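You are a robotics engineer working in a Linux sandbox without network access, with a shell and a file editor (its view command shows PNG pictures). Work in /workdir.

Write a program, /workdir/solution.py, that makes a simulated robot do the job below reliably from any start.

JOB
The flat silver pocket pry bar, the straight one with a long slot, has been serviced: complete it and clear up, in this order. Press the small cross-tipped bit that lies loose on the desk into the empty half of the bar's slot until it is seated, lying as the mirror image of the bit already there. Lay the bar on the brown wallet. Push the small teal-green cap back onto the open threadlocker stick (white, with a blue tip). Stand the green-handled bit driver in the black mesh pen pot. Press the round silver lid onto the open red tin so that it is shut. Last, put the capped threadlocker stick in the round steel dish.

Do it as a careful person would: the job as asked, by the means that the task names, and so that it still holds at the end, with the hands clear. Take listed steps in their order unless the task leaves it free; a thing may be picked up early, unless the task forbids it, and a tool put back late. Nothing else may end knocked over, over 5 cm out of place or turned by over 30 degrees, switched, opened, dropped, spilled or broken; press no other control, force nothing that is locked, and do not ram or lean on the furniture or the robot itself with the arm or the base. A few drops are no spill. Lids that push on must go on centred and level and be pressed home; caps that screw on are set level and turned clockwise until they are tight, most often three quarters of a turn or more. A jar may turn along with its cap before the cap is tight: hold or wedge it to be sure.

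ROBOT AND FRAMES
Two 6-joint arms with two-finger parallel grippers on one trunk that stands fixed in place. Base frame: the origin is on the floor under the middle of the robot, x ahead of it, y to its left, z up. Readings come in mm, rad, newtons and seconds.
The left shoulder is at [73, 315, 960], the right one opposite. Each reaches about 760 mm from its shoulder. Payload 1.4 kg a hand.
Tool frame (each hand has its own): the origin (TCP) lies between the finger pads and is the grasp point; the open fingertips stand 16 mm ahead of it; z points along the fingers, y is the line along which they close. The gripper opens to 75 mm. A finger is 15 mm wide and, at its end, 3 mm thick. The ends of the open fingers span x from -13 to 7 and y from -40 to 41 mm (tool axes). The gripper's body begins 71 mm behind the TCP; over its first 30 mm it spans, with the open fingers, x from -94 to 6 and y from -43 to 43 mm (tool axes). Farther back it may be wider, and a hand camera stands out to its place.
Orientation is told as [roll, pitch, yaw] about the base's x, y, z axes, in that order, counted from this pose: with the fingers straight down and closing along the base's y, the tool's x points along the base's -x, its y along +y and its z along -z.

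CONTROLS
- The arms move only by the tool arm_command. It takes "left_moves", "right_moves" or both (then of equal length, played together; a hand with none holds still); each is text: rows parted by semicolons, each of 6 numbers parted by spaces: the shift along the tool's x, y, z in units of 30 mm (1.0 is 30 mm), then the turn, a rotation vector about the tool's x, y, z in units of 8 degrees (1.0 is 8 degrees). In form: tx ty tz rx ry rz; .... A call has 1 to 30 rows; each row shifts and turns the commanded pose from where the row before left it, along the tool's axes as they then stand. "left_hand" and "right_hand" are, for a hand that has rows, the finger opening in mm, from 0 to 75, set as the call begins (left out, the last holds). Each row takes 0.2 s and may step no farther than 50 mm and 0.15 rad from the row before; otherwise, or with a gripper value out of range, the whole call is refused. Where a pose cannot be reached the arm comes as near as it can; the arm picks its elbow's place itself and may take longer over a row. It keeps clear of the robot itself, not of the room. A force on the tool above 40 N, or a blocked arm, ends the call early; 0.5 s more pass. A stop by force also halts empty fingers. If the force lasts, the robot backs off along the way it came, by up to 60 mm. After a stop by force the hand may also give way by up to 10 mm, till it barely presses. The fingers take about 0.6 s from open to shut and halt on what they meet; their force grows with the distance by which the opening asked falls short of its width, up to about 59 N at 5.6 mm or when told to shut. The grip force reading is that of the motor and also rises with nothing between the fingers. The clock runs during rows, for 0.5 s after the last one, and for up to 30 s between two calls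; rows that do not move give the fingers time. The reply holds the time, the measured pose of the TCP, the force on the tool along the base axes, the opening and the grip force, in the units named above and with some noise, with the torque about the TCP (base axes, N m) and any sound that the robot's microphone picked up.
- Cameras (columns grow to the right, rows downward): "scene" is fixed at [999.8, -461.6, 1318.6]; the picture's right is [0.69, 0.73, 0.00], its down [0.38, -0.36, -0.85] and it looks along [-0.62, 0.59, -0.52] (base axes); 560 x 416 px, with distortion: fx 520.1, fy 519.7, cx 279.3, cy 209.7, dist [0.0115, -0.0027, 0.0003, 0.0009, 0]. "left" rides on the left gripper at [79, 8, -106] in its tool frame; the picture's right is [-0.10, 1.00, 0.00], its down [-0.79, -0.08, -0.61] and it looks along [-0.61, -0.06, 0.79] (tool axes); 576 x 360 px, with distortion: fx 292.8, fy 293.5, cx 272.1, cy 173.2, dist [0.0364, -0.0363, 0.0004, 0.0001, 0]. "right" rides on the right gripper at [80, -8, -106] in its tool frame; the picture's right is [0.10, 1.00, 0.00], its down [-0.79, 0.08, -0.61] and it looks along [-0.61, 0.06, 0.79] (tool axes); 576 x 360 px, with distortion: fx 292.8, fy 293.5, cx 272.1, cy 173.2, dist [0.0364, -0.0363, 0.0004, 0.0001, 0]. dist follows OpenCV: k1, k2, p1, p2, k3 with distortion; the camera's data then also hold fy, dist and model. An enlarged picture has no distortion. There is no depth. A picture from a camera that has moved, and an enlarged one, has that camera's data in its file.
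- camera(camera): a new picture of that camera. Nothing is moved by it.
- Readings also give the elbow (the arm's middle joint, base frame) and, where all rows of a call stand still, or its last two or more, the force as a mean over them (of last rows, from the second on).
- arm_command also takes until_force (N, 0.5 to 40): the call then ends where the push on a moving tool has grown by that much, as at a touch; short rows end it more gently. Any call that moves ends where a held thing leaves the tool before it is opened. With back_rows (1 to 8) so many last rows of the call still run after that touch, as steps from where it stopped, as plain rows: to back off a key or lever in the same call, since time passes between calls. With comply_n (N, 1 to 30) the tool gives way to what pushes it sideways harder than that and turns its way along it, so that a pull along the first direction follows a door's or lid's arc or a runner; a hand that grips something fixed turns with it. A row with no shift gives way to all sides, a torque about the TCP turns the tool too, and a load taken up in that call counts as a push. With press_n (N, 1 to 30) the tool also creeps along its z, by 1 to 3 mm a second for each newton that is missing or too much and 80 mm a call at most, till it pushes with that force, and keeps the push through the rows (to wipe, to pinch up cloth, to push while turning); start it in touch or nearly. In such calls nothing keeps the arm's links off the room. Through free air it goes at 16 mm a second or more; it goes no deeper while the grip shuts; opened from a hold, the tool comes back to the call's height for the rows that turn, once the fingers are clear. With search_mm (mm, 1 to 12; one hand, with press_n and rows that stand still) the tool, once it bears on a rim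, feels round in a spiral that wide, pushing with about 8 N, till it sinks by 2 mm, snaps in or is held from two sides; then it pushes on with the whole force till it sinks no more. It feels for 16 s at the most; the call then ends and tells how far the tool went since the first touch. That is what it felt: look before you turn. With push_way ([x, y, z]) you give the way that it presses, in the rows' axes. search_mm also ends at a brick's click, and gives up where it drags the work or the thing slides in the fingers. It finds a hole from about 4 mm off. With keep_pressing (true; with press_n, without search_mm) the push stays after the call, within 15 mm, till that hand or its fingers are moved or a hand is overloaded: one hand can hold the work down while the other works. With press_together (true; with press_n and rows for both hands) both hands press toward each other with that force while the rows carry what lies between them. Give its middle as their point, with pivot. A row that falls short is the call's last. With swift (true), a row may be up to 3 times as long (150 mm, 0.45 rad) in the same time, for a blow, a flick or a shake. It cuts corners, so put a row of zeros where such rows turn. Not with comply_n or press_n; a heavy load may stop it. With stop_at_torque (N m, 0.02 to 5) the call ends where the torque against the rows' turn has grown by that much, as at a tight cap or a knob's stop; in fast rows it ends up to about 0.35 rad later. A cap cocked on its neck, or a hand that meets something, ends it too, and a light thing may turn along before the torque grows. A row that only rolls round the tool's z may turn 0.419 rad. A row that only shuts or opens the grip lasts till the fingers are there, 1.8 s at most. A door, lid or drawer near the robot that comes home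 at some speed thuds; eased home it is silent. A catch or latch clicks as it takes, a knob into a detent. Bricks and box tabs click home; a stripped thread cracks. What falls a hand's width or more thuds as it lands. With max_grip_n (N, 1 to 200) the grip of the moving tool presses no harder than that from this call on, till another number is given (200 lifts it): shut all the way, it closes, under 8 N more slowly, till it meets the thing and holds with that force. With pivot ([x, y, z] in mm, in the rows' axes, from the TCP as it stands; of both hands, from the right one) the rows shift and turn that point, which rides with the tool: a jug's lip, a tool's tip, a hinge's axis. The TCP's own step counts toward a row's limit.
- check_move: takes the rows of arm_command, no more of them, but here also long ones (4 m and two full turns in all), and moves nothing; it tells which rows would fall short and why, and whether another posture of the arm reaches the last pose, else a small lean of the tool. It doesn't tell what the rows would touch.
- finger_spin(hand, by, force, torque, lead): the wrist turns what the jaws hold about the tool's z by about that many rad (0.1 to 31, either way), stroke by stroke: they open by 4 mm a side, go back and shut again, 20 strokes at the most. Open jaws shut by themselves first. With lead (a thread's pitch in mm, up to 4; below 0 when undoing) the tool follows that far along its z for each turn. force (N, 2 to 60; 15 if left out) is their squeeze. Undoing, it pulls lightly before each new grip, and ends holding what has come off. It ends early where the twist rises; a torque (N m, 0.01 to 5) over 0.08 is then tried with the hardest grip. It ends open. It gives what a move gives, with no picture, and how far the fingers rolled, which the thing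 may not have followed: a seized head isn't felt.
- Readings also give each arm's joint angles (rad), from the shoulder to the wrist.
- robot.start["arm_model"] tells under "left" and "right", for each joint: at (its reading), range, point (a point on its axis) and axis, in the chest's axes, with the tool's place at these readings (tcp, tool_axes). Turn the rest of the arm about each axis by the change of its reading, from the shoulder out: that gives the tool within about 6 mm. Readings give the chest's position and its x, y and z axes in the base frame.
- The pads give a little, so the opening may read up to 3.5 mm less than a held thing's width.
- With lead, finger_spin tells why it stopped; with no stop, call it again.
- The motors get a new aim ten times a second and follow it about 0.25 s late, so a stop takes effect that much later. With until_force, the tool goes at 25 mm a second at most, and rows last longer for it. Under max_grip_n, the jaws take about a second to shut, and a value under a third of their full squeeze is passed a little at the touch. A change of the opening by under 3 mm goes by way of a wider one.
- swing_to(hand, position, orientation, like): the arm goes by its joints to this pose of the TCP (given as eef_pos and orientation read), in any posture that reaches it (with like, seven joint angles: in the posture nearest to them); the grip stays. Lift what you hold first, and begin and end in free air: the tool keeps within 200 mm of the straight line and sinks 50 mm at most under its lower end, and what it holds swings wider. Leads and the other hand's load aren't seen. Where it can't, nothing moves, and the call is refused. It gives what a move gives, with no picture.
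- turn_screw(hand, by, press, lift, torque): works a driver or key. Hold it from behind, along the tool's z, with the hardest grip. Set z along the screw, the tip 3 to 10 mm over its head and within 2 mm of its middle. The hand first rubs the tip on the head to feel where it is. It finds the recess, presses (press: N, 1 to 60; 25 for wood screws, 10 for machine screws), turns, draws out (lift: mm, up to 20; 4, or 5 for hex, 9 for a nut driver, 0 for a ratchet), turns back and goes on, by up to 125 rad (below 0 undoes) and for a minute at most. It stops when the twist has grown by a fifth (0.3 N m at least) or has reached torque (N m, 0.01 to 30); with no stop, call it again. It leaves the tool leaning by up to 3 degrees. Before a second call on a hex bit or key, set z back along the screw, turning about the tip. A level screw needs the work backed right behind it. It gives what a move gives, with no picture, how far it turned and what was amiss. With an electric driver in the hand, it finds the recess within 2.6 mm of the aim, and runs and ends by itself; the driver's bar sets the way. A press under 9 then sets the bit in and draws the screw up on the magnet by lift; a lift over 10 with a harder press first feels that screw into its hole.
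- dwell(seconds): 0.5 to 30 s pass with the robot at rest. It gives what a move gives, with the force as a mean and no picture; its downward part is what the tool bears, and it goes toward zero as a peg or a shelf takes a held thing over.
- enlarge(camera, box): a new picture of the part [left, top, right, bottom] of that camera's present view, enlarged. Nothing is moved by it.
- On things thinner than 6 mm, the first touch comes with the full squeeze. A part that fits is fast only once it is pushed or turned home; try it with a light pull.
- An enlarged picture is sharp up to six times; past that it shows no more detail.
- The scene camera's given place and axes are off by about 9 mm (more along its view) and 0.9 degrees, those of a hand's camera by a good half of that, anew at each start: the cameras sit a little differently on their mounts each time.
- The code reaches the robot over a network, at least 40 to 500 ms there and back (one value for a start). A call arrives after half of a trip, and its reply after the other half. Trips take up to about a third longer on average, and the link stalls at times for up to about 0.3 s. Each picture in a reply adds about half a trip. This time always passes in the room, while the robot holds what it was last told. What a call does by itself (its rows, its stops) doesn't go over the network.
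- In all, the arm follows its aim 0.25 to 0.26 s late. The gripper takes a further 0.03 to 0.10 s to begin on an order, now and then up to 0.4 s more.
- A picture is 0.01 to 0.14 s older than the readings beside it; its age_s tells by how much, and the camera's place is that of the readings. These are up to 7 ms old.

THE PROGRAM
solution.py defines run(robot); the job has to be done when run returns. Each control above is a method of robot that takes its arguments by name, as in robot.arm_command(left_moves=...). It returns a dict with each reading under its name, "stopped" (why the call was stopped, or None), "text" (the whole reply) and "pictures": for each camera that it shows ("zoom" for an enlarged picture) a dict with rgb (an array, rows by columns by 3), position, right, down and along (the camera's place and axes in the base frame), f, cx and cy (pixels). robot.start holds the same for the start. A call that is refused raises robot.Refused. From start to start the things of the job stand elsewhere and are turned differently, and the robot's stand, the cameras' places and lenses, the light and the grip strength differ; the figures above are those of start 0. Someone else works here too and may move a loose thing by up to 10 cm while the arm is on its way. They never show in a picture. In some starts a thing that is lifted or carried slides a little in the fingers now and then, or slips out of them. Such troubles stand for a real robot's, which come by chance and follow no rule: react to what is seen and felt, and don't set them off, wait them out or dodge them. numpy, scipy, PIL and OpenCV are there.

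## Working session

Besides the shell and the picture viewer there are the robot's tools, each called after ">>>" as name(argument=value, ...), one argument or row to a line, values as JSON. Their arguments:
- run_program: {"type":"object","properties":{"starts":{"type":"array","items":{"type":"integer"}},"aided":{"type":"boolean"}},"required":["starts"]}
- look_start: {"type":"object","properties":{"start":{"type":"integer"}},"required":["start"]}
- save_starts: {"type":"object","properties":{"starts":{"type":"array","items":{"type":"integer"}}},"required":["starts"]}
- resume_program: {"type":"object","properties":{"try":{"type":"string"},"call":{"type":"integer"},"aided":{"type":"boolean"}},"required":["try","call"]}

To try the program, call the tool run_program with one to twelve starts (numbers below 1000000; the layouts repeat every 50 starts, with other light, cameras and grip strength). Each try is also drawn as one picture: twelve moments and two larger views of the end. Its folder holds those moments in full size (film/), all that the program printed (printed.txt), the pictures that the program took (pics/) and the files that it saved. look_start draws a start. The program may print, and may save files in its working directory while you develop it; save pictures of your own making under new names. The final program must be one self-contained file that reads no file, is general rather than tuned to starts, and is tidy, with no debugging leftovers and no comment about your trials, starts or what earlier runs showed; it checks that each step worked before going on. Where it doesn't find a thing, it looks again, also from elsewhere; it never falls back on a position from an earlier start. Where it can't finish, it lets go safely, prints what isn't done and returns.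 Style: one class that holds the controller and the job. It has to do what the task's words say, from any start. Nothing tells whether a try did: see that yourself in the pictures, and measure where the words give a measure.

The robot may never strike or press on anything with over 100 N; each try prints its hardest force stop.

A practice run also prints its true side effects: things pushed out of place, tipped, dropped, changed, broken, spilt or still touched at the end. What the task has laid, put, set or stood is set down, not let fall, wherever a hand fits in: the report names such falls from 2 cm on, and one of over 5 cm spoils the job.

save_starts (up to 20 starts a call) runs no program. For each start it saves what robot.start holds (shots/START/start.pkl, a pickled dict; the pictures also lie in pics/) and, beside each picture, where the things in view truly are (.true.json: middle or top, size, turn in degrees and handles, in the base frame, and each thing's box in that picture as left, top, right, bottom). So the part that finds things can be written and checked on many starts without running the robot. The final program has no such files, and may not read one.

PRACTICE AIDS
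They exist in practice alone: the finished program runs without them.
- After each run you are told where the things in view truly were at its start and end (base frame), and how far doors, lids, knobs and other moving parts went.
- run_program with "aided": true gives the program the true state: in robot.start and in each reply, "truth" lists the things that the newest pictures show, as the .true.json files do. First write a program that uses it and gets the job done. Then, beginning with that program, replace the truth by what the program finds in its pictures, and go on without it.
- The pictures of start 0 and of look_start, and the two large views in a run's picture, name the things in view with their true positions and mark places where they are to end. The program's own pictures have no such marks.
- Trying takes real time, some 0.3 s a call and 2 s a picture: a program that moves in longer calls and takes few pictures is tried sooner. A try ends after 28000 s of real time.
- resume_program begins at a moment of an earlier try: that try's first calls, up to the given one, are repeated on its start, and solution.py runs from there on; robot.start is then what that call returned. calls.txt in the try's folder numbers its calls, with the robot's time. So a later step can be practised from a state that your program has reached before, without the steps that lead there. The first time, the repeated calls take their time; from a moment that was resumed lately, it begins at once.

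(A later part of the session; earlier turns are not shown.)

```bash
cd /workdir && wc -l dev/src/*.py && cat dev/src/10_head.py dev/src/20_shapes.py
```

```text
  207 dev/src/10_head.py
  130 dev/src/20_shapes.py
  219 dev/src/30_model.py
  186 dev/src/40_see.py
   66 dev/src/45_find.py
  190 dev/src/50_move.py
  154 dev/src/60_look.py
  237 dev/src/70_handle.py
  108 dev/src/80_job.py
 1497 total
"""Complete the serviced pry bar and clear the desk.

The arms are soft and their readings are off by some degrees, so the program keeps one
Kalman filter over the error of each arm, the mounts of the hand cameras and the poses of
all things. It is fed by fitting outlines of the things to the hand cameras' pictures.
Units are mm, rad and N; a pose is a 4 x 4 matrix.
"""
from contextlib import suppress
from functools import cache
from itertools import islice
from types import SimpleNamespace

import cv2
import numpy as np
from numpy.lib.stride_tricks import sliding_window_view
from scipy.spatial import ConvexHull
from scipy.spatial.transform import Rotation

DEG = np.pi / 180
DESK = 760.0
HIGH = DESK + 135
HANDS = ("left", "right")
JOINTS = [0, 1, 3, 4, 5, 6]
X, Y, Z = np.eye(3)

# The chart: a picture of the desk from straight above, in which things are searched for.
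CELL, CORNER, CELLS = 2.0, np.array([130.0, -640.0]), (390, 640)
PLACES = CORNER + CELL * np.stack(np.indices(CELLS[::-1])[::-1], -1)


# ---------------------------------------------------------------- geometry

def spin(vector):
    """Rotation matrices from rotation vectors."""
    vector = np.asarray(vector, float)
    return Rotation.from_rotvec(vector.reshape(-1, 3)).as_matrix().reshape(vector.shape + (3,))


def frame(place=(0, 0, 0), axes=np.eye(3)):
    place = np.asarray(place, float)
    pose = np.zeros(np.broadcast_shapes(place.shape[:-1], axes.shape[:-2]) + (4, 4))
    pose[..., :3, :3], pose[..., :3, 3], pose[..., 3, 3] = axes, place, 1
    return pose


def turned(axis, angle, point=(0, 0, 0)):
    """The turn about an axis through a point."""
    axes = spin(np.multiply.outer(angle, axis))
    return frame(point - axes @ np.asarray(point, float), axes)


def inverse(pose):
    return np.linalg.inv(pose)


def carry(pose, points):
    """Points given in a pose's frame, told in the frame of its parent."""
    return points @ np.swapaxes(pose[..., :3, :3], -1, -2) + pose[..., None, :3, 3]


def nudged(pose, change):
    """A pose shifted and turned about its own origin, along its parent's axes."""
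    return frame(pose[..., :3, 3] + change[..., :3], spin(change[..., 3:]) @ pose[..., :3, :3])


def change_from(old, new):
    """The inverse of nudged."""
    axes = new[..., :3, :3] @ np.swapaxes(old[..., :3, :3], -1, -2)
    turn = Rotation.from_matrix(axes.reshape(-1, 3, 3)).as_rotvec().reshape(axes.shape[:-1])
    return np.concatenate([new[..., :3, 3] - old[..., :3, 3], turn], -1)


def raised(pose, height):
    return frame(np.multiply.outer(height, Z)) @ pose


def pointing(yaw, tilt=0.0, lean=0.0):
    """Tool axes: fingers down, tilted about their closing line, leaned across it, yawed."""
    return turned(Z, yaw) @ turned(X, lean) @ turned(-Y, tilt) @ np.diag([-1.0, 1, -1, 1])


def heading(vector):
    return np.arctan2(vector[..., 1], vector[..., 0])


def wrap(angle):
    return (angle + np.pi) % (2 * np.pi) - np.pi


def norm(vector):
    return np.linalg.norm(vector, axis=-1)


def combinations(*ranges):
    return [grid.ravel() for grid in np.meshgrid(*ranges, indexing="ij")]


def ring(radius, z, x=0.0, y=0.0, sides=48):
    angle = np.linspace(0, 2 * np.pi, sides + 1)
    return np.c_[x + radius * np.cos(angle), y + radius * np.sin(angle), np.full(sides + 1, z)]


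def lathe(*profile):
    """Rings about z, each given as (radius, z)."""
    return np.vstack([ring(radius, z) for radius, z in profile])


def spindle(*profile, sides=24):
    """Rings about x, each given as (radius, x)."""
    return np.vstack([ring(radius, x, sides=sides)[:, [2, 0, 1]] for radius, x in profile])


def flat(z, *corners):
    return np.array([(x, y, z) for x, y in corners], float)


def both_sides(z, *corners):
    return flat(z, *corners), flat(z, *corners) * [1, -1, 1]


def block(xs, ys, zs):
    return np.transpose(combinations(xs, ys, zs)).astype(float)


def solid(points):
    """A convex body: its corners and its faces' planes."""
    planes = np.unique(ConvexHull(points).equations.round(4), axis=0)
    return SimpleNamespace(points=points, planes=planes)


def hidden_by(body, eye, points, margin):
    """Whether the body, grown by the margin, lies between the eye and each point."""
    at_eye = body.planes[:, :3] @ eye + body.planes[:, 3] - margin
    slope = (points - eye) @ body.planes[:, :3].T
    crossing = -at_eye / np.where(slope == 0, 1e-9, slope)
    enters = np.where(slope < 0, crossing, 0).max(1)
    leaves = np.where(slope >= 0, crossing, 1).min(1)
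    return np.maximum(enters, 0) < np.minimum(leaves, 1)


def project(view, points):
    """Pixels of points given in the camera's frame."""
    return view.f * points[..., :2] / np.maximum(points[..., 2:], 1.0) + view.centre


def pixel_motion(view, points, origin):
    """How the pixels of points move as their body is nudged about its origin."""
    x, y, z = points.T
    lens = np.zeros((len(points), 2, 3))
    lens[:, 0, 0] = lens[:, 1, 1] = view.f / z
    lens[:, 0, 2], lens[:, 1, 2] = -view.f * x / z ** 2, -view.f * y / z ** 2
    return np.concatenate([lens, np.cross((points - origin)[:, None], lens)], 2)


def sample(image, pixels):
    pixels = pixels.astype(np.float32)
    return cv2.remap(image, pixels[..., 0], pixels[..., 1], cv2.INTER_LINEAR,
                     borderMode=cv2.BORDER_REPLICATE)


def edge_field(image, floor=None):
    """Per pixel, the doubled angle of the gradient; edges well above the floor all count alike."""
    layers = cv2.split(cv2.GaussianBlur(image, (0, 0), 0.9))
    slopes = [(cv2.Sobel(layer, -1, 1, 0), cv2.Sobel(layer, -1, 0, 1)) for layer in layers]
    xx, xy, yy = (sum(slope[i] * slope[k] for slope in slopes) / len(layers) for i, k in ((0, 0), (0, 1), (1, 1)))
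    strength = xx + yy + (floor or 3 * np.median(xx + yy) + 0.02)
    return cv2.merge([(xx - yy) / strength, 2 * xy / strength])


def ramp(value, low, high):
    return np.clip((value - low) / (high - low), 0, 1)


def cues(tones):
    """Per pixel, how well it shows each colour, and how much lighter it is than what is around."""
    red, green, blue = cv2.split(cv2.GaussianBlur(tones, (0, 0), 0.8))
    warm, cold = red - green, blue - green
    maps = {"teal": ramp(-warm - 1.3 * abs(cold + 0.25), 0.7, 1.7), "blue": ramp(cold, 1.3, 2.6),
            "red": ramp(warm + 0.7 * cold, 1.0, 1.8), "light": (green - cv2.blur(green, (151, 151))) / 4}
    maps["brown"] = ramp(warm, 1.1, 1.6) * (1 - maps["red"])
    maps["busy"] = norm(edge_field(tones, 2.0))
    maps["green"] = ramp(-warm - 0.8 * cold, 0.4, 1.0) * (1 - maps["teal"])
    return maps


def stencil(cue, corners, yaw):
    """The kernel that answers 1 to a patch of this outline on the chart, or to its edge."""
    reach = int(norm(corners[:, :2]).max() / CELL) + 10
    pixels = cv2.convexHull(np.int32((carry(turned(Z, yaw), corners)[:, :2] / CELL + reach + 0.5) * 4))
    patch = cv2.fillConvexPoly(np.zeros((8 * reach + 4,) * 2, np.float32), pixels, 1)
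    patch = cv2.resize(patch, None, fx=0.25, fy=0.25, interpolation=cv2.INTER_AREA)
    if cue == "edge":
        field = edge_field(patch, 8)
        return field / norm(field).sum()
    near, far, weight = (3, 8, 4) if cue == "busy" else (2, 6, 1)
    around = np.subtract(*(cv2.dilate(patch, np.ones((3, 3)), iterations=count) for count in (far, near)))
    return patch / patch.sum() - weight * around / around.sum()


def correlate(image, kernel):
    return cv2.matchTemplate(np.pad(image, len(kernel) // 2), kernel, cv2.TM_CCORR)


def doubled(normals):
    return np.c_[normals[:, 0] ** 2 - normals[:, 1] ** 2, 2 * normals[:, 0] * normals[:, 1]]


# ---------------------------------------------------------------- the things

def shape(solids, lines=(), near=(), far=(), grain=0.5, silhouette=True, hollow=False, radius=0, focus=None):
    """Convex bodies and the lines that show on them; of some rings only one half shows."""
    points = np.vstack(solids)
    return SimpleNamespace(
        solids=[solid(s) for s in solids], grain=grain, silhouette=silhouette, hollow=hollow,
        lines=[(line, half) for group, half in ((lines, 0), (near, 1), (far, -1)) for line in group],
        points=points, focus=points if focus is None else focus, radius=radius, top=points[:, 2].max(),
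        middle=(points.min(0) + points.max(0)) / 2, half=np.ptp(points, axis=0) / 2)


def finger(side, width):
    """One finger in three pieces, its end first, in the tool's frame."""
    def section(z, back, thickness):
        return block([back, 7.0], side * (width / 2 + np.array([0, thickness])), [z])
    sections = [section(16, -4.2, 2.7), section(-4, -22, 6.0), section(-14, -31, 7.7),
                section(-71, -94, 26)]
    return [np.vstack(pair) for pair in zip(sections, sections[1:])]


def hand_points(width):
    """Points all over the fingers, the gripper's body, the camera and the wrist."""
    edges = [np.linspace(piece[:4], piece[4:], count).reshape(-1, 3)
             for side in (-1, 1) for piece, count in zip(finger(side, width), (4, 2, 5))]
    return np.vstack([*edges, HOUSING])


def hull_points(form):
    """A few points that span a thing."""
    if form.radius:
        return np.vstack([ring(form.radius, z, sides=10) for z in np.linspace(0, form.top, 3)])
    return form.middle + form.half * block(np.linspace(-1, 1, 9), [-1, 1], [-1, 1])


PALM = block([-94, 8], [-50, 50], [-101, -68])
HOUSING = np.vstack([block([-94, -60, -26, 8], [-48, -24, 0, 24, 48], [-71, -101]),
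                     *(block([x], [-26, 0, 26], [z]) for x, z in ((60, -118), (97, -91), (113, -112), (78, -140))),
                     *(ring(42, z, -44, sides=8) for z in (-140, -180, -220, -260))])
FINGERTIP = np.array([1.4, 0, 16.0])

# Each thing as it rests on the desk, with its origin under its middle. The bar's x points to
# its prying end; that of the bit and the driver points to the tip.
SHAPES = {
    "bar": shape(
        [np.vstack([block([-78, 63], [-9, 9], [0, 7]), block([78], [-9, 9], [0, 0.8]),
                    block([-78, 47.5], [-9, 9], [9.5])])],
        [ring(4.1, 9.8, 48.8, sides=16), ring(4.1, 9.8, -36.5, 0.9, sides=16),
         ring(4.1, 9.8, -61.3, sides=16), ring(4, 9.5, -52.9, sides=6),
         *both_sides(7.2, (53, 8.8), (62.7, 8.8), (62.7, 0)),
         *both_sides(9.5, (-30.9, 0), (-30.9, 2.2), (-24, 2.2), (-24, 4), (-21.7, 6.3), (34.3, 6.3),
                     (36.6, 4), (36.6, 2.2), (43.3, 2.2), (43.3, 0)),
         *both_sides(9.5, (-48, 8.8), (-77.7, 8.8), (-77.7, 2.5), (-67.4, 2.5), (-67.4, 0)),
         flat(9.5, (-48, 8.8), (47, 8.8)), flat(9.5, (47, -8.8), (-30.5, -8.8), (-40.3, -3))],
        silhouette=False, focus=block([-32, 54], [-9, 9], [9.5])),
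    "bit": shape(
        [spindle((3.67, -12.5), (3.67, -1.3), sides=6) + 3.18 * Z,
         spindle((3.0, -1.3), (3.0, 6), (0.5, 12.5)) + 3.18 * Z],
        both_sides(6.36, (-12.5, 0), (-12.5, 1.83), (-1.3, 1.83), (-1.3, 0)), grain=0.25),
    "wallet": shape(
        [np.vstack([block([-54.5, 54.5], [-42, 42], [2, 16]), block([-51, 51], [-46, 46], [2, 16]),
                    block([-51, 51], [-42, 42], [0, 18])])], grain=1),
    "cap": shape([lathe((10, 0), (10, 23), (9, 24))], near=[ring(9, 24)], grain=0.4, radius=10),
    "stick": shape([lathe((7.4, 62.8), (7.4, 67.3), (6.7, 68)), lathe((8.6, 55.6), (8.6, 62.8)),
                    lathe((10, 0), (10, 55.6))], grain=0.4, radius=10),
    "capped stick": shape([lathe((10, 55.6), (10, 78.6), (9, 79.6)), lathe((10, 0), (10, 55.6))],
                          near=[ring(9, 79.6)], grain=0.4, radius=10),
    "driver": shape(
        [spindle((9, -59), (12.2, -52), (12.3, -17), (9, -3)) + 11.5 * Z,
         spindle((9, -3), (10, 17)) + 11.5 * Z, spindle((3.1, 17), (3.1, 41)) + 11.5 * Z,
         spindle((4.9, 41), (4.9, 61)) + 11.5 * Z]),
    "pot": shape([lathe((39, 0), (40, 97))], near=[ring(38, 98), ring(40, 93)], far=[ring(38, 94)],
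                 grain=1, hollow=True, radius=40),
    "tin": shape([lathe((36.5, 0), (36.5, 56.5))], near=[ring(28.1, 52.5)], far=[ring(28.3, 49)],
                 hollow=True, radius=36.5),
    "lid": shape([lathe((34, 6.2), (34, 7))], far=[ring(27.7, 7)], radius=34),
    "dish": shape([lathe((62, 0), (74, 42))], [ring(73.8, 41.5)], far=[ring(62, 13.5)],
                  grain=1, silhouette=False, hollow=True, radius=74),
}

# What gives each thing away on the chart: a cue within, or an edge along, a level outline.
BAR, BIT = block([-78, 76], [-9, 9], [8]), flat(3.5, (-12.5, -3.6), (-12.5, 3.6), (7, 3), (12, 0), (7, -3))
WALLET, HANDLE = block([-54, 54], [-45, 45], [16]), block([-58, 5], [-11, 11], [13])
MARKS = {
    "cap": [("teal", ring(10, 13))],
    "stick": [("blue", ring(7.4, 66)), ("blue", ring(6, 66)), ("light", ring(9, 30))],
    "wallet": [("brown", WALLET), ("edge", WALLET)],
    "tin": [("red", ring(38, 22)), ("edge", ring(36.5, 56)), ("edge", ring(28, 52.5))],
    "lid": [("edge", ring(34, 6)), ("edge", ring(27.7, 7)), ("light", ring(34, 6))],
    "dish": [("edge", ring(74, 42)), ("edge", ring(74, 42)), ("light", ring(62, 14))],
    "pot": [("edge", ring(39, 96)), ("edge", ring(39, 96)), ("edge", ring(39, 2))],
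    "driver": [("green", HANDLE), ("edge", HANDLE), ("edge", block([15, 61], [-4, 4], [11]))],
    "bar": [("edge", BAR), ("light", BAR), ("busy", BAR * [1.03, 1.3, 1])],
    "bit": [("edge", BIT), ("light", BIT), ("busy", BIT * [1.1, 1.2, 1]), ("busy", BIT * [1.1, 1.2, 1])],
}
LATER_MARKS = {"capped stick": [("teal", ring(10, 70)), ("teal", ring(9, 70)), ("light", ring(9, 30))]}
TURNS = {"wallet": (180, 15), "driver": (360, 10), "bar": (180, 5), "bit": (180, 15)}
LANDMARKS = {"cap": 2.5, "stick": 2.5, "wallet": 5, "tin": 5}
HOMES = {"bit": "bar", "bar": "wallet", "cap": "stick", "driver": "pot", "lid": "tin",
         "capped stick": "dish"}
WALLS = {"pot": 3, "dish": 12}
SEAT = frame([23.6, 0, 2.7], spin(np.pi * Z))


# Postures from which each hand's camera sees its side of the desk.
SURVEY = {
    "left": [(0.33, 0.22, 1.57, 1.37, 1.57, -0.35), (0.31, 0.15, 1.65, 1.24, 1.51, 0.44),
             (0.74, -0.18, 1.27, 1.45, 1.46, 1.36), (0.16, 0.29, 1.03, 1.27, 1.22, 1.51)],
    "right": [(0.09, 0.51, 1.16, 1.45, 1.25, 0.63), (0.61, 0.34, 1.21, 1.45, 1.89, -0.08),
              (0.08, 0.12, 1.36, 1.44, 1.49, -1.02), (0.27, 0.41, 0.71, 1.20, 1.50, -1.60)],
}


def grip_of(spots, width, opening, force, depth, floor, rise, tilts, leans=(0,)):
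    """How a thing is held. Each spot is (x, y, z, cost); depth counts from the fingertips,
    which stay this far above its floor; rise is the height from which it comes down at its home."""
    return SimpleNamespace(**locals())


GRIPS = {
    "bit": grip_of([(-6.9, 0, 3.2, 0)], 7.3, 18, 25, 3, 0, 30, range(-10, 41, 5), range(-12, 13, 3)),
    "bar": grip_of([(0, 0, 4.5, 0), (-15, 0, 4.5, 0.5), (15, 0, 4.5, 0.5)], 18, 36, 45, 3, 1.5, 30,
                   range(-10, 51, 5), range(-12, 13, 3)),
    "cap": grip_of([(0, 0, 14, 0), (0, 0, 19, 0.7)], 20, 38, 45, 8, 4, 40, range(0, 56, 5)),
    "driver": grip_of([(-45, 0, 11.5, 0), (-35, 0, 11.5, 0.4), (-22, 0, 11.5, 1.0)], 24.5, 46, 55, 8, 3, 115,
                      range(-30, 61, 10), range(-30, 31, 15)),
    "lid": grip_of([(0, 0, 6.6, 0)], 68, 75, 30, 3.5, 2, 30, range(-10, 31, 5)),
    "capped stick": grip_of([(0, 0, 46, 0), (0, 0, 68, 0.6)], 20, 38, 45, 8, 4, 65, range(0, 71, 5)),
}
```

```bash
cd /workdir && cat dev/src/30_model.py dev/src/40_see.py
```

```text
# The state of the filter. For each arm: offsets and gravity flex of the joints, the pose of
# its foot and of its camera, and a small error that belongs to the present posture alone. Then
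# come the pose of each thing, and the "glance": the error of a single fit to a single picture.
OFFSET, FLEX, FOOT, MOUNT, LOCAL = (slice(k, k + 6) for k in range(0, 30, 6))
ARM_SPREAD = np.r_[np.array([0.8, 1.2, 1.5, 3.5, 1.3, 2.2]) * DEG,
                   np.array([0, 0.05, 0.15, 0.25, 0.3, 0]) * DEG,
                   14, 4, 7, 0.5 * DEG, 0.8 * DEG, 0,
                   5, 5, 5, np.full(3, 0.5 * DEG),
                   np.full(3, 1.0), np.full(3, 0.22 * DEG)]
USUAL_FLEX = np.array([0, 0.06, 0.0, 0.35, 0.75, 0]) * DEG
TAKEN = np.r_[1.5, 0.5, 1.0, 1.5 * DEG, 3 * DEG, 1.5 * DEG]
SLID = np.r_[1.0, 0.2, 1.0, 0.5 * DEG, 2 * DEG, 0.5 * DEG]
PLACED = np.r_[2, 2, 2, np.full(3, 4 * DEG)]
SHIFTED = np.r_[4, 4, 0, 0, 0, 4 * DEG]
LYING = np.r_[7, 7, 0.1, 0.2 * DEG, 0.2 * DEG, 5 * DEG]
LOST = np.r_[100, 100, LYING[2:]]

# The joints: how far a command has to lead them to break loose and to keep them going, how
# much one jog scatters, and their stiffness in N mm per rad.
STICKING = np.array([0.4, 1.0, 0.8, 0.55, 0.5, 0.6]) * DEG
SLIDING = np.array([0.15, 0.6, 0.45, 0.35, 0.3, 0.25]) * DEG
JUMP = np.array([0.1, 0.16, 0.16, 0.13, 0.13, 0.2]) * DEG
STIFFNESS = np.array([80, 80, 80, 10, 10, 10]) * 1000.0
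ROW_UNITS = np.r_[np.full(3, 30.0), np.full(3, 8 * DEG)]


class Setback(Exception):
    """A step that did not go as planned."""


class Job:
    def __init__(self, robot):
        self.robot = robot
        self.readings = dict(robot.start)
        self.arm = {hand: self.read_arm(hand) for hand in HANDS}
        self.part = {hand: slice(30 * k, 30 * k + 30) for k, hand in enumerate(HANDS)}
        self.part.update({name: slice(60 + 6 * k, 66 + 6 * k) for k, name in enumerate([*SHAPES, "glance"])})
        self.state = np.zeros(self.part["glance"].stop)
        self.cover = np.diag(np.r_[ARM_SPREAD, ARM_SPREAD, self.state[60:]] ** 2)
        self.anchor = {}
        self.holder = {}
        self.last_seen = {}
        self.taken_at = {}
        self.snaps = 0

    # ------------------------------------------------------------ kinematics

    def read_arm(self, hand):
        """What the start tells of an arm, and what the program has to remember of it."""
        model, chest = self.readings["arm_model"][hand], np.array(self.readings["chest position"])
        axes = np.array(model["axis"])[JOINTS]
        tool_axes = Rotation.from_matrix(np.transpose(model["tool_axes"])).as_matrix()
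        arm = SimpleNamespace(at=np.array(model["at"])[JOINTS], axes=axes / norm(axes)[:, None],
                              limits=np.array(model["range"])[JOINTS],
                              points=np.array(model["point"])[JOINTS] + chest,
                              tool=frame(model["tcp"] + chest, tool_axes))
        arm.mount = inverse(arm.tool) @ self.camera_pose(self.readings["pictures"][hand])
        picture = self.readings["pictures"][hand]
        arm.lens = SimpleNamespace(f=picture["f"], centre=np.array([picture["cx"], picture["cy"]]),
                                   size=np.array(picture["rgb"].shape[1::-1]))
        arm.aim, arm.seen_from, arm.side = arm.tool, arm.at, np.sign(arm.points[0, 1])
        arm.opening, arm.jog, arm.parked = 75.0, (STICKING + SLIDING) / 2, False
        return arm

    @staticmethod
    def camera_pose(picture):
        axes = np.transpose([picture["right"], picture["down"], picture["along"]])
        return frame(picture["position"], Rotation.from_matrix(axes).as_matrix())

    def links(self, hand, joints):
        """How each link has moved since the start, at these joint angles."""
        arm, moved = self.arm[hand], [np.eye(4)]
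        for k in range(6):
            moved.append(moved[-1] @ turned(arm.axes[k], joints[..., k] - arm.at[k], arm.points[k]))
        return moved[1:]

    def forward(self, hand, joints):
        return self.links(hand, joints)[-1] @ self.arm[hand].tool

    def jacobian(self, hand, joints, point):
        """The change of pose, at a point that rides with the tool, per radian of each joint."""
        arm, links = self.arm[hand], np.array(self.links(hand, joints))
        axes = (links[:, :3, :3] @ arm.axes[..., None])[..., 0]
        return np.c_[np.cross(axes, point - carry(links, arm.points[:, None])[:, 0]), axes].T

    def solve(self, hand, poses):
        """Joint angles for tool poses, and the room left to the nearest limit (< 0: none)."""
        arm = self.arm[hand]
        foot, pitch_axis, swing_axis, roll_axis = arm.points[0], *arm.axes[[1, 4, 5]]
        wrist = arm.points[5] + roll_axis * ((arm.points[4] - arm.points[5]) @ roll_axis)
        ahead = np.cross(pitch_axis, Z)
        shoulder, elbow, pitch, end = ((p - foot) @ ahead + 1j * p[2] for p in (*arm.points[1:4], wrist))
        upper, fore, last = elbow - shoulder, pitch - elbow, end - pitch

        moved = poses @ inverse(arm.tool)
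        goal = moved[..., :3, :3] @ wrist + moved[..., :3, 3]
        azimuth = heading(goal - foot)
        along = poses[..., :3, 2]
        down = along[..., 0] * np.cos(azimuth) + along[..., 1] * np.sin(azimuth) + 1j * along[..., 2]
        down = down / np.maximum(abs(down), 1e-9)
        span = norm((goal - foot)[..., :2]) + 1j * goal[..., 2] - abs(last) * down - shoulder
        cosine = (abs(span) ** 2 + abs(upper) ** 2 - abs(fore) ** 2) / (2 * abs(span) * abs(upper))
        new_upper = abs(upper) * np.exp(1j * (np.angle(span) + np.arccos(np.clip(cosine, -1, 1))))
        first, second, third = (np.angle(old / new) for old, new in (
            (upper, new_upper), (fore, span - new_upper), (last, down + 1e-12)))
        swing = azimuth - heading(ahead)
        rest = inverse(turned(Z, swing) @ turned(pitch_axis, third))[..., :3, :3] @ moved[..., :3, :3]
        rolled, swung = rest @ roll_axis, swing_axis @ rest
        joints = arm.at + np.stack([
            swing * arm.axes[0, 2], first, second - first, third - second,
            np.arctan2(np.cross(roll_axis, rolled) @ swing_axis, rolled @ roll_axis),
            np.arctan2(np.cross(swung, swing_axis) @ roll_axis, swung @ swing_axis)], -1)
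        middle, half = arm.limits.mean(1), np.diff(arm.limits)[:, 0] / 2
        joints = middle + wrap(joints - middle)
        room = (half - abs(joints - middle) - [0, 0, 0.15, 0, 0.15, 0]).min(-1)
        return joints, np.where(cosine < 1, room, -1.0)

    def gravity_torques(self, hand, joints):
        """Roughly what each joint bears, in N m."""
        arm, links = self.arm[hand], self.links(hand, joints)
        spots = [(link @ np.r_[point, 1])[..., :3] for link, point in zip(links, arm.points)]
        palm = (links[5] @ arm.tool @ [-44, 0, -90, 1])[..., :3]
        masses = [(1.4, (spots[1] + spots[2]) / 2), (1.0, (spots[2] + spots[3]) / 2),
                  (0.45, spots[4]), (0.4, spots[5]), (0.9, palm)]
        return np.stack([sum(np.cross(spot - spots[k], -0.0098 * kg * Z) for kg, spot in masses[max(k - 1, 0):])
                         [..., None, :] @ (links[k][..., :3, :3] @ arm.axes[k])[..., None]
                         for k in range(6)], -1)[..., 0, 0, :]

    # ------------------------------------------------------------ the filter

    def read_pose(self, hand):
        axes = Rotation.from_euler("xyz", self.readings[hand + "_orientation"]).as_matrix()
        return frame(self.readings[hand + "_eef_pos"], axes) @ pointing(0.0)

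    def joints(self, hand):
        return self.solve(hand, self.read_pose(hand))[0]

    def width(self, hand):
        """The opening of the fingers; free ones are where they were sent."""
        reading, asked = self.readings[hand + "_width"], self.arm[hand].opening
        return asked if abs(reading - asked) < 0.8 else reading

    def tool(self, hand, joints=None, state=None):
        """Where the tool truly is when the joints read so."""
        joints = self.joints(hand) if joints is None else joints
        error = (self.state if state is None else state)[..., self.part[hand]]
        flex = (USUAL_FLEX + error[..., FLEX]) * self.gravity_torques(hand, joints)
        foot = frame(self.arm[hand].points[0])
        pose = self.forward(hand, joints + error[..., OFFSET] + flex)
        return nudged(nudged(foot, error[..., FOOT]) @ inverse(foot) @ pose, error[..., LOCAL])

    def joints_for(self, hand, poses, rounds=3):
        """The readings at which the tool truly has these poses, and the room left."""
        wanted = poses @ inverse(self.tool(hand)) @ self.read_pose(hand)
        for _ in range(rounds):
            joints = self.solve(hand, wanted)[0]
            wanted = nudged(poses, change_from(self.tool(hand, joints), self.forward(hand, joints)))
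        return self.solve(hand, wanted)

    def eye(self, view, state=None):
        state = self.state if state is None else state
        mount = nudged(self.arm[view.hand].mount, state[..., self.part[view.hand]][..., MOUNT])
        return self.tool(view.hand, view.joints, state) @ mount

    def in_parent(self, name, state=None):
        """A thing's pose in the base frame or, while it is held, in the tool's frame."""
        return nudged(self.anchor[name], (self.state if state is None else state)[..., self.part[name]])

    def pose(self, name, state=None, view=None):
        if name == "fingers":
            return self.tool(view.hand, view.joints, state)
        hand = self.holder.get(name)
        if hand is None:
            return self.in_parent(name, state)
        joints = view.joints if view and view.hand == hand else None
        return self.tool(hand, joints, state) @ self.in_parent(name, state)

    def linearise(self, pose_of, state):
        """A pose that depends on the state, and how it changes with it."""
        step = 1e-5
        poses = pose_of(state + step * np.eye(len(state) + 1, len(state), -1))
        return poses[0], change_from(poses[0], poses[1:]).T / step

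    def belief(self):
        return SimpleNamespace(state=self.state.copy(), cover=self.cover.copy(), anchor=dict(self.anchor))

    def accept(self, belief):
        self.state, self.cover, self.anchor = belief.state.copy(), belief.cover.copy(), dict(belief.anchor)

    def believe(self, name, pose, spread=LYING):
        """Start afresh with a thing at this pose in its parent's frame."""
        self.anchor[name] = pose
        self.reset(name, np.diag(np.square(spread)))

    def reset(self, name, cover):
        part = self.part[name]
        self.state[part], self.cover[part], self.cover[:, part] = 0, 0, 0
        self.cover[part, part] = cover

    def doubt(self, name, spread):
        self.cover[self.part[name], self.part[name]] += np.diag(np.square(spread))

    def forget(self, name):
        if name in self.anchor:
            self.last_seen[name] = self.pose(name)[:3, 3]
        self.anchor.pop(name, None)
        self.holder.pop(name, None)

    def visit(self, hand, joints):
        """The error of the last posture fades with the way that the joints have gone."""
        way = norm(joints - self.arm[hand].seen_from)
        keep = np.exp(-way / 0.5) * (1.0 if way < 0.001 else 0.97)
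        local = np.arange(len(self.state))[self.part[hand]][LOCAL]
        self.state[local] *= keep
        self.cover[local] *= keep
        self.cover[:, local] *= keep
        self.cover[local, local] += (1 - keep ** 2) * ARM_SPREAD[LOCAL] ** 2
        self.arm[hand].seen_from = joints

    # ------------------------------------------------------------ fitting outlines

    def as_view(self, hand, picture):
        """A hand camera's picture without distortion, with the arm's posture at the time."""
        image, f, centre = picture["rgb"], picture["f"], np.array([picture["cx"], picture["cy"]])
        if "dist" in picture:
            lens, plain = (np.array([[f, 0, centre[0]], [0, fy, centre[1]], [0, 0, 1]])
                           for fy in (picture["fy"], f))
            maps = cv2.initUndistortRectifyMap(lens, np.array(picture["dist"], float), None, plain,
                                               image.shape[1::-1], cv2.CV_32FC1)
            image = cv2.remap(image, *maps, cv2.INTER_CUBIC, borderMode=cv2.BORDER_REPLICATE)
        joints = self.solve(hand, self.camera_pose(picture) @ inverse(self.arm[hand].mount))[0]
        view = SimpleNamespace(hand=hand, joints=joints, width=self.width(hand), f=f, centre=centre,
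                               size=np.array(image.shape[1::-1]), rgb=image,
                               tones=np.sqrt(image.astype(np.float32) + 4), fields={})
        view.cues, free = cues(view.tones), np.pad(np.ones(view.size[::-1] - 2, np.uint8), 1)
        load = [carry(self.in_parent(name), SHAPES[name].points) for name in self.held(hand)]
        for part in [PALM, *finger(-1, view.width), *finger(1, view.width), *load]:
            pixels = project(view, carry(inverse(self.eye(view)) @ self.tool(hand, joints), part))
            cv2.fillConvexPoly(free, cv2.convexHull(np.int32(pixels)), 0)
        view.free = ramp(cv2.distanceTransform(free, cv2.DIST_L2, 3), 6, 12)
        return view

    def shape_of(self, name, view):
        if name == "fingers":
            return shape([finger(side, view.width)[0] for side in (-1, 1)])
        return SHAPES[name]

    def blockers(self, name, view, state):
        """The bodies that may stand in front of a thing, each with its pose."""
        tool = self.tool(view.hand, view.joints, state)
        parts = [part for side in (-1, 1) for part in finger(side, view.width)[name == "fingers":]]
        bodies = [(solid(part), tool) for part in parts + [PALM]]
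        for other in set(self.anchor) - {name, HOMES.get(name)}:
            bodies += [(body, self.pose(other, state, view)) for body in SHAPES[other].solids]
        return bodies

    def outline(self, name, view, state, pose=None):
        """Points on the edges of a thing that the view should show, and the edges' directions."""
        form, eye = self.shape_of(name, view), self.eye(view, state)
        pose = self.pose(name, state, view) if pose is None else pose
        seen = inverse(eye) @ pose
        lines = list(form.lines)
        for body in form.solids if form.silhouette else ():
            hull = cv2.convexHull(project(view, carry(seen, body.points)).astype(np.float32),
                                  returnPoints=False)[:, 0]
            lines.append((body.points[np.r_[hull, hull[0]]], 0))
        ways = [np.r_[0, np.cumsum(norm(np.diff(project(view, carry(seen, line)), axis=0)))]
                for line, _ in lines]
        spacing = np.clip(sum(way[-1] for way in ways) / 220, 2.0, 9.0)
        points, directions = [], []
        for (line, half), way in zip(lines, ways):
            marks = np.arange(spacing / 2, way[-1], spacing)
            spots = np.transpose([np.interp(marks, way, values) for values in line.T])
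            facing = half * np.sum(spots[:, :2] * (inverse(seen)[:2, 3] - spots[:, :2]), 1) >= 0
            points.append(spots[facing])
            directions.append(np.diff(line, axis=0)[np.searchsorted(way, marks[facing]) - 1])
        points, directions = np.vstack(points), np.vstack(directions)
        pixels = project(view, carry(seen, points))
        shown = np.all((pixels > 4) & (pixels < view.size - 5), 1) & (carry(seen, points)[:, 2] > 30)
        bodies = [(body, pose, -0.3) for body in form.solids if not form.hollow]
        bodies += [(body, where, 1.0) for body, where in self.blockers(name, view, state)]
        for body, where, margin in bodies:
            back = inverse(where)
            shown[shown] = ~hidden_by(body, (back @ eye)[:3, 3], carry(back @ pose, points[shown]), margin)
        return points[shown], directions[shown] / norm(directions[shown])[:, None], shown.mean()

    @staticmethod
    def traced(view, seen, points, directions):
        """Pixels and normals of an outline."""
        pixels = project(view, carry(seen, points))
        along = project(view, carry(seen, points + 0.05 * directions)) - pixels
        return pixels, along[:, ::-1] * [-1, 1] / np.maximum(norm(along), 1e-9)[:, None]

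    @staticmethod
    def slide_outline(view, pixels, normals, motions, reach, shrink):
        """Shift an outline, and turn and stretch it by its likely motions, onto the edges."""
        if shrink not in view.fields:
            small = cv2.resize(view.tones, None, fx=1 / shrink, fy=1 / shrink, interpolation=cv2.INTER_AREA)
            view.fields[shrink] = edge_field(small)
        reach, pad = int(np.ceil(reach / shrink)), int(np.ceil(reach / shrink)) + 1
        field = np.pad(view.fields[shrink].transpose(2, 0, 1), ((0, 0), (pad, pad), (pad, pad)))
        windows = sliding_window_view(field, (2 * reach + 1,) * 2, (1, 2))
        bends, sizes, _ = np.linalg.svd((motions - motions.mean(0)).reshape(-1, 6), full_matrices=False)
        bends = (bends * sizes).T[:2].reshape(2, -1, 2)
        counts = np.minimum(1.3 * norm(bends).max(1) / shrink, [14, 4]).astype(int)
        wanted, best = doubled(normals).T.astype(np.float32).ravel() / len(pixels), (-np.inf, pixels)
        for amounts in zip(*combinations(*(np.arange(-n, n + 1) * 2.5 / (n + 0.5) for n in counts))):
            bent = pixels + np.tensordot(amounts, bends, 1)
            column, row = np.clip(np.round((bent + 0.5) / shrink + 0.5), 0, np.array(windows.shape[2:0:-1]) - 1).T
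            scores = wanted @ windows[:, row.astype(int), column.astype(int)].reshape(len(wanted), -1)
            score = scores.max() - 0.003 * np.dot(amounts, amounts)
            if score > best[0]:
                best = score, bent + shrink * (np.array(divmod(scores.argmax(), 2 * reach + 1))[::-1] - reach)
        return best

    @staticmethod
    def nearest_edges(view, pixels, normals, reach):
        """How far along its normal the edge lies from each pixel, and how clear it is (0 to 1)."""
        offsets = np.arange(-10, 10.01, 0.25)
        across = pixels[:, None] + offsets[:, None] * normals[:, None]
        along = normals[:, None, ::-1] * [-1, 1] * min(view.f / 500, 2.0)
        profile = sum(sample(view.tones, across + k * along) for k in range(-2, 3)) / 5
        profile = cv2.GaussianBlur(profile, (15, 1), 2.5)
        slope = norm(np.gradient(profile, axis=1)) * 4
        peaks = (slope >= np.roll(slope, 1, 1)) & (slope > np.roll(slope, -1, 1))
        clear = slope ** 2 / (slope ** 2 + (2 * np.median(slope) + 0.03) ** 2)
        best = (peaks * np.sqrt(slope) * clear * np.exp(-0.5 * (offsets / reach) ** 2)).argmax(1)
        return offsets[best], clear[np.arange(len(best)), best]

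    def seen_pose(self, name, view, state):
        """A thing's pose in the camera's frame, and how it changes with the state."""
        return self.linearise(lambda states: nudged(
            inverse(self.eye(view, states)) @ self.pose(name, states, view), states[:, self.part["glance"]]), state)

    def glance(self, name, view):
        """Make room in the filter for the error of one more fit, which is largest in depth."""
        self.visit(view.hand, view.joints)
        ray, grain = (inverse(self.eye(view)) @ self.pose(name, None, view))[:3, 3], self.shape_of(name, view).grain
        cover = np.diag(np.r_[np.full(3, 0.5 * grain), np.full(3, 0.7 * DEG)] ** 2)
        cover[:3, :3] += np.outer(ray, ray) * 0.005 ** 2
        self.reset("glance", cover)

    def weigh(self, state, slopes, rows, misses, weights):
        """The filter's answer to misses in a picture, which were measured at this state."""
        facts, spread = rows.T @ (weights[:, None] * rows), slopes @ self.cover @ slopes.T
        gain = self.cover @ slopes.T @ np.linalg.inv(np.eye(6) + facts @ spread)
        step = gain @ (rows.T @ (weights * misses) + facts @ slopes @ (state - self.state))
        cover, moved = self.cover - gain @ facts @ slopes @ self.cover, slopes @ step
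        return SimpleNamespace(state=self.state + step, cover=(cover + cover.T) / 2, anchor=dict(self.anchor),
                               surprise=moved @ np.linalg.solve(spread, moved))

    def pin(self, name, view, point, pixel, error):
        """Fit one point of a thing to a pixel, which may be off by this error (mm)."""
        self.glance(name, view)
        state = self.state
        for _ in range(3):
            seen, slopes = self.seen_pose(name, view, state)
            spot = carry(seen, point)
            fit = self.weigh(state, slopes, pixel_motion(view, spot, seen[:3, 3])[0], pixel - project(view, spot)[0],
                             np.full(2, (spot[0, 2] / view.f / error) ** 2))
            state = fit.state
        return fit

    def match(self, name, view, reach=1.5):
        """Fit a thing's outline to a view, within reach (mm) of where it may be.

        Gives the filter's state as this would leave it, how well the outline lies on edges,
        and the surprise at the result; None if too little of the thing is in view.
        """
        self.glance(name, view)
        state = self.state
        seen, slopes = self.seen_pose(name, view, state)
        points, directions, share = self.outline(name, view, state)
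        if len(points) < 12 or share < 0.12:
            return None
        depth = carry(seen, points)[:, 2].mean()
        pixels, normals = self.traced(view, seen, points, directions)
        motions = pixel_motion(view, carry(seen, points), seen[:3, 3]) @ np.linalg.cholesky(
            slopes @ self.cover @ slopes.T)
        reach = min(reach * view.f / depth + 2.5 * norm(motions.mean(0)).max(), 30 * view.f / depth)
        shrink = max(round(self.shape_of(name, view).grain * view.f / depth), int(reach / 45) + 1)
        score, goal = self.slide_outline(view, pixels, normals, motions, reach, shrink)
        for search in (0, 0, 3.5, 2.5, 2.0, 1.5):
            if search in (3.5, 2.0):
                points, directions, share = self.outline(name, view, state)
                if len(points) < 12:
                    return None
            pixels, normals = self.traced(view, seen, points, directions)
            rows = pixel_motion(view, carry(seen, points), seen[:3, 3])
            trust = 24 / max(len(points), 24) / (0.4 ** 2 + (0.12 * view.f / depth) ** 2)
            if search:
                misses, clear = self.nearest_edges(view, pixels, normals, search)
                rows, left = np.einsum("nk,nkj->nj", normals, rows), misses
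                for _ in range(3):
                    fit = self.weigh(state, slopes, rows, misses, trust * clear / (1 + (2 * left / search) ** 2) ** 2)
                    left = misses - rows @ slopes @ (fit.state - state)
            else:
                fit = self.weigh(state, slopes, rows.reshape(-1, 6), (goal - pixels).ravel(),
                                 np.full(goal.size, trust / 4))
            state = fit.state
            seen, slopes = self.seen_pose(name, view, state)
        fit.score, fit.share = score, share
        fit.quality = np.mean(clear * (abs(left) < 0.7 + 0.1 * view.f / depth))
        return fit
```

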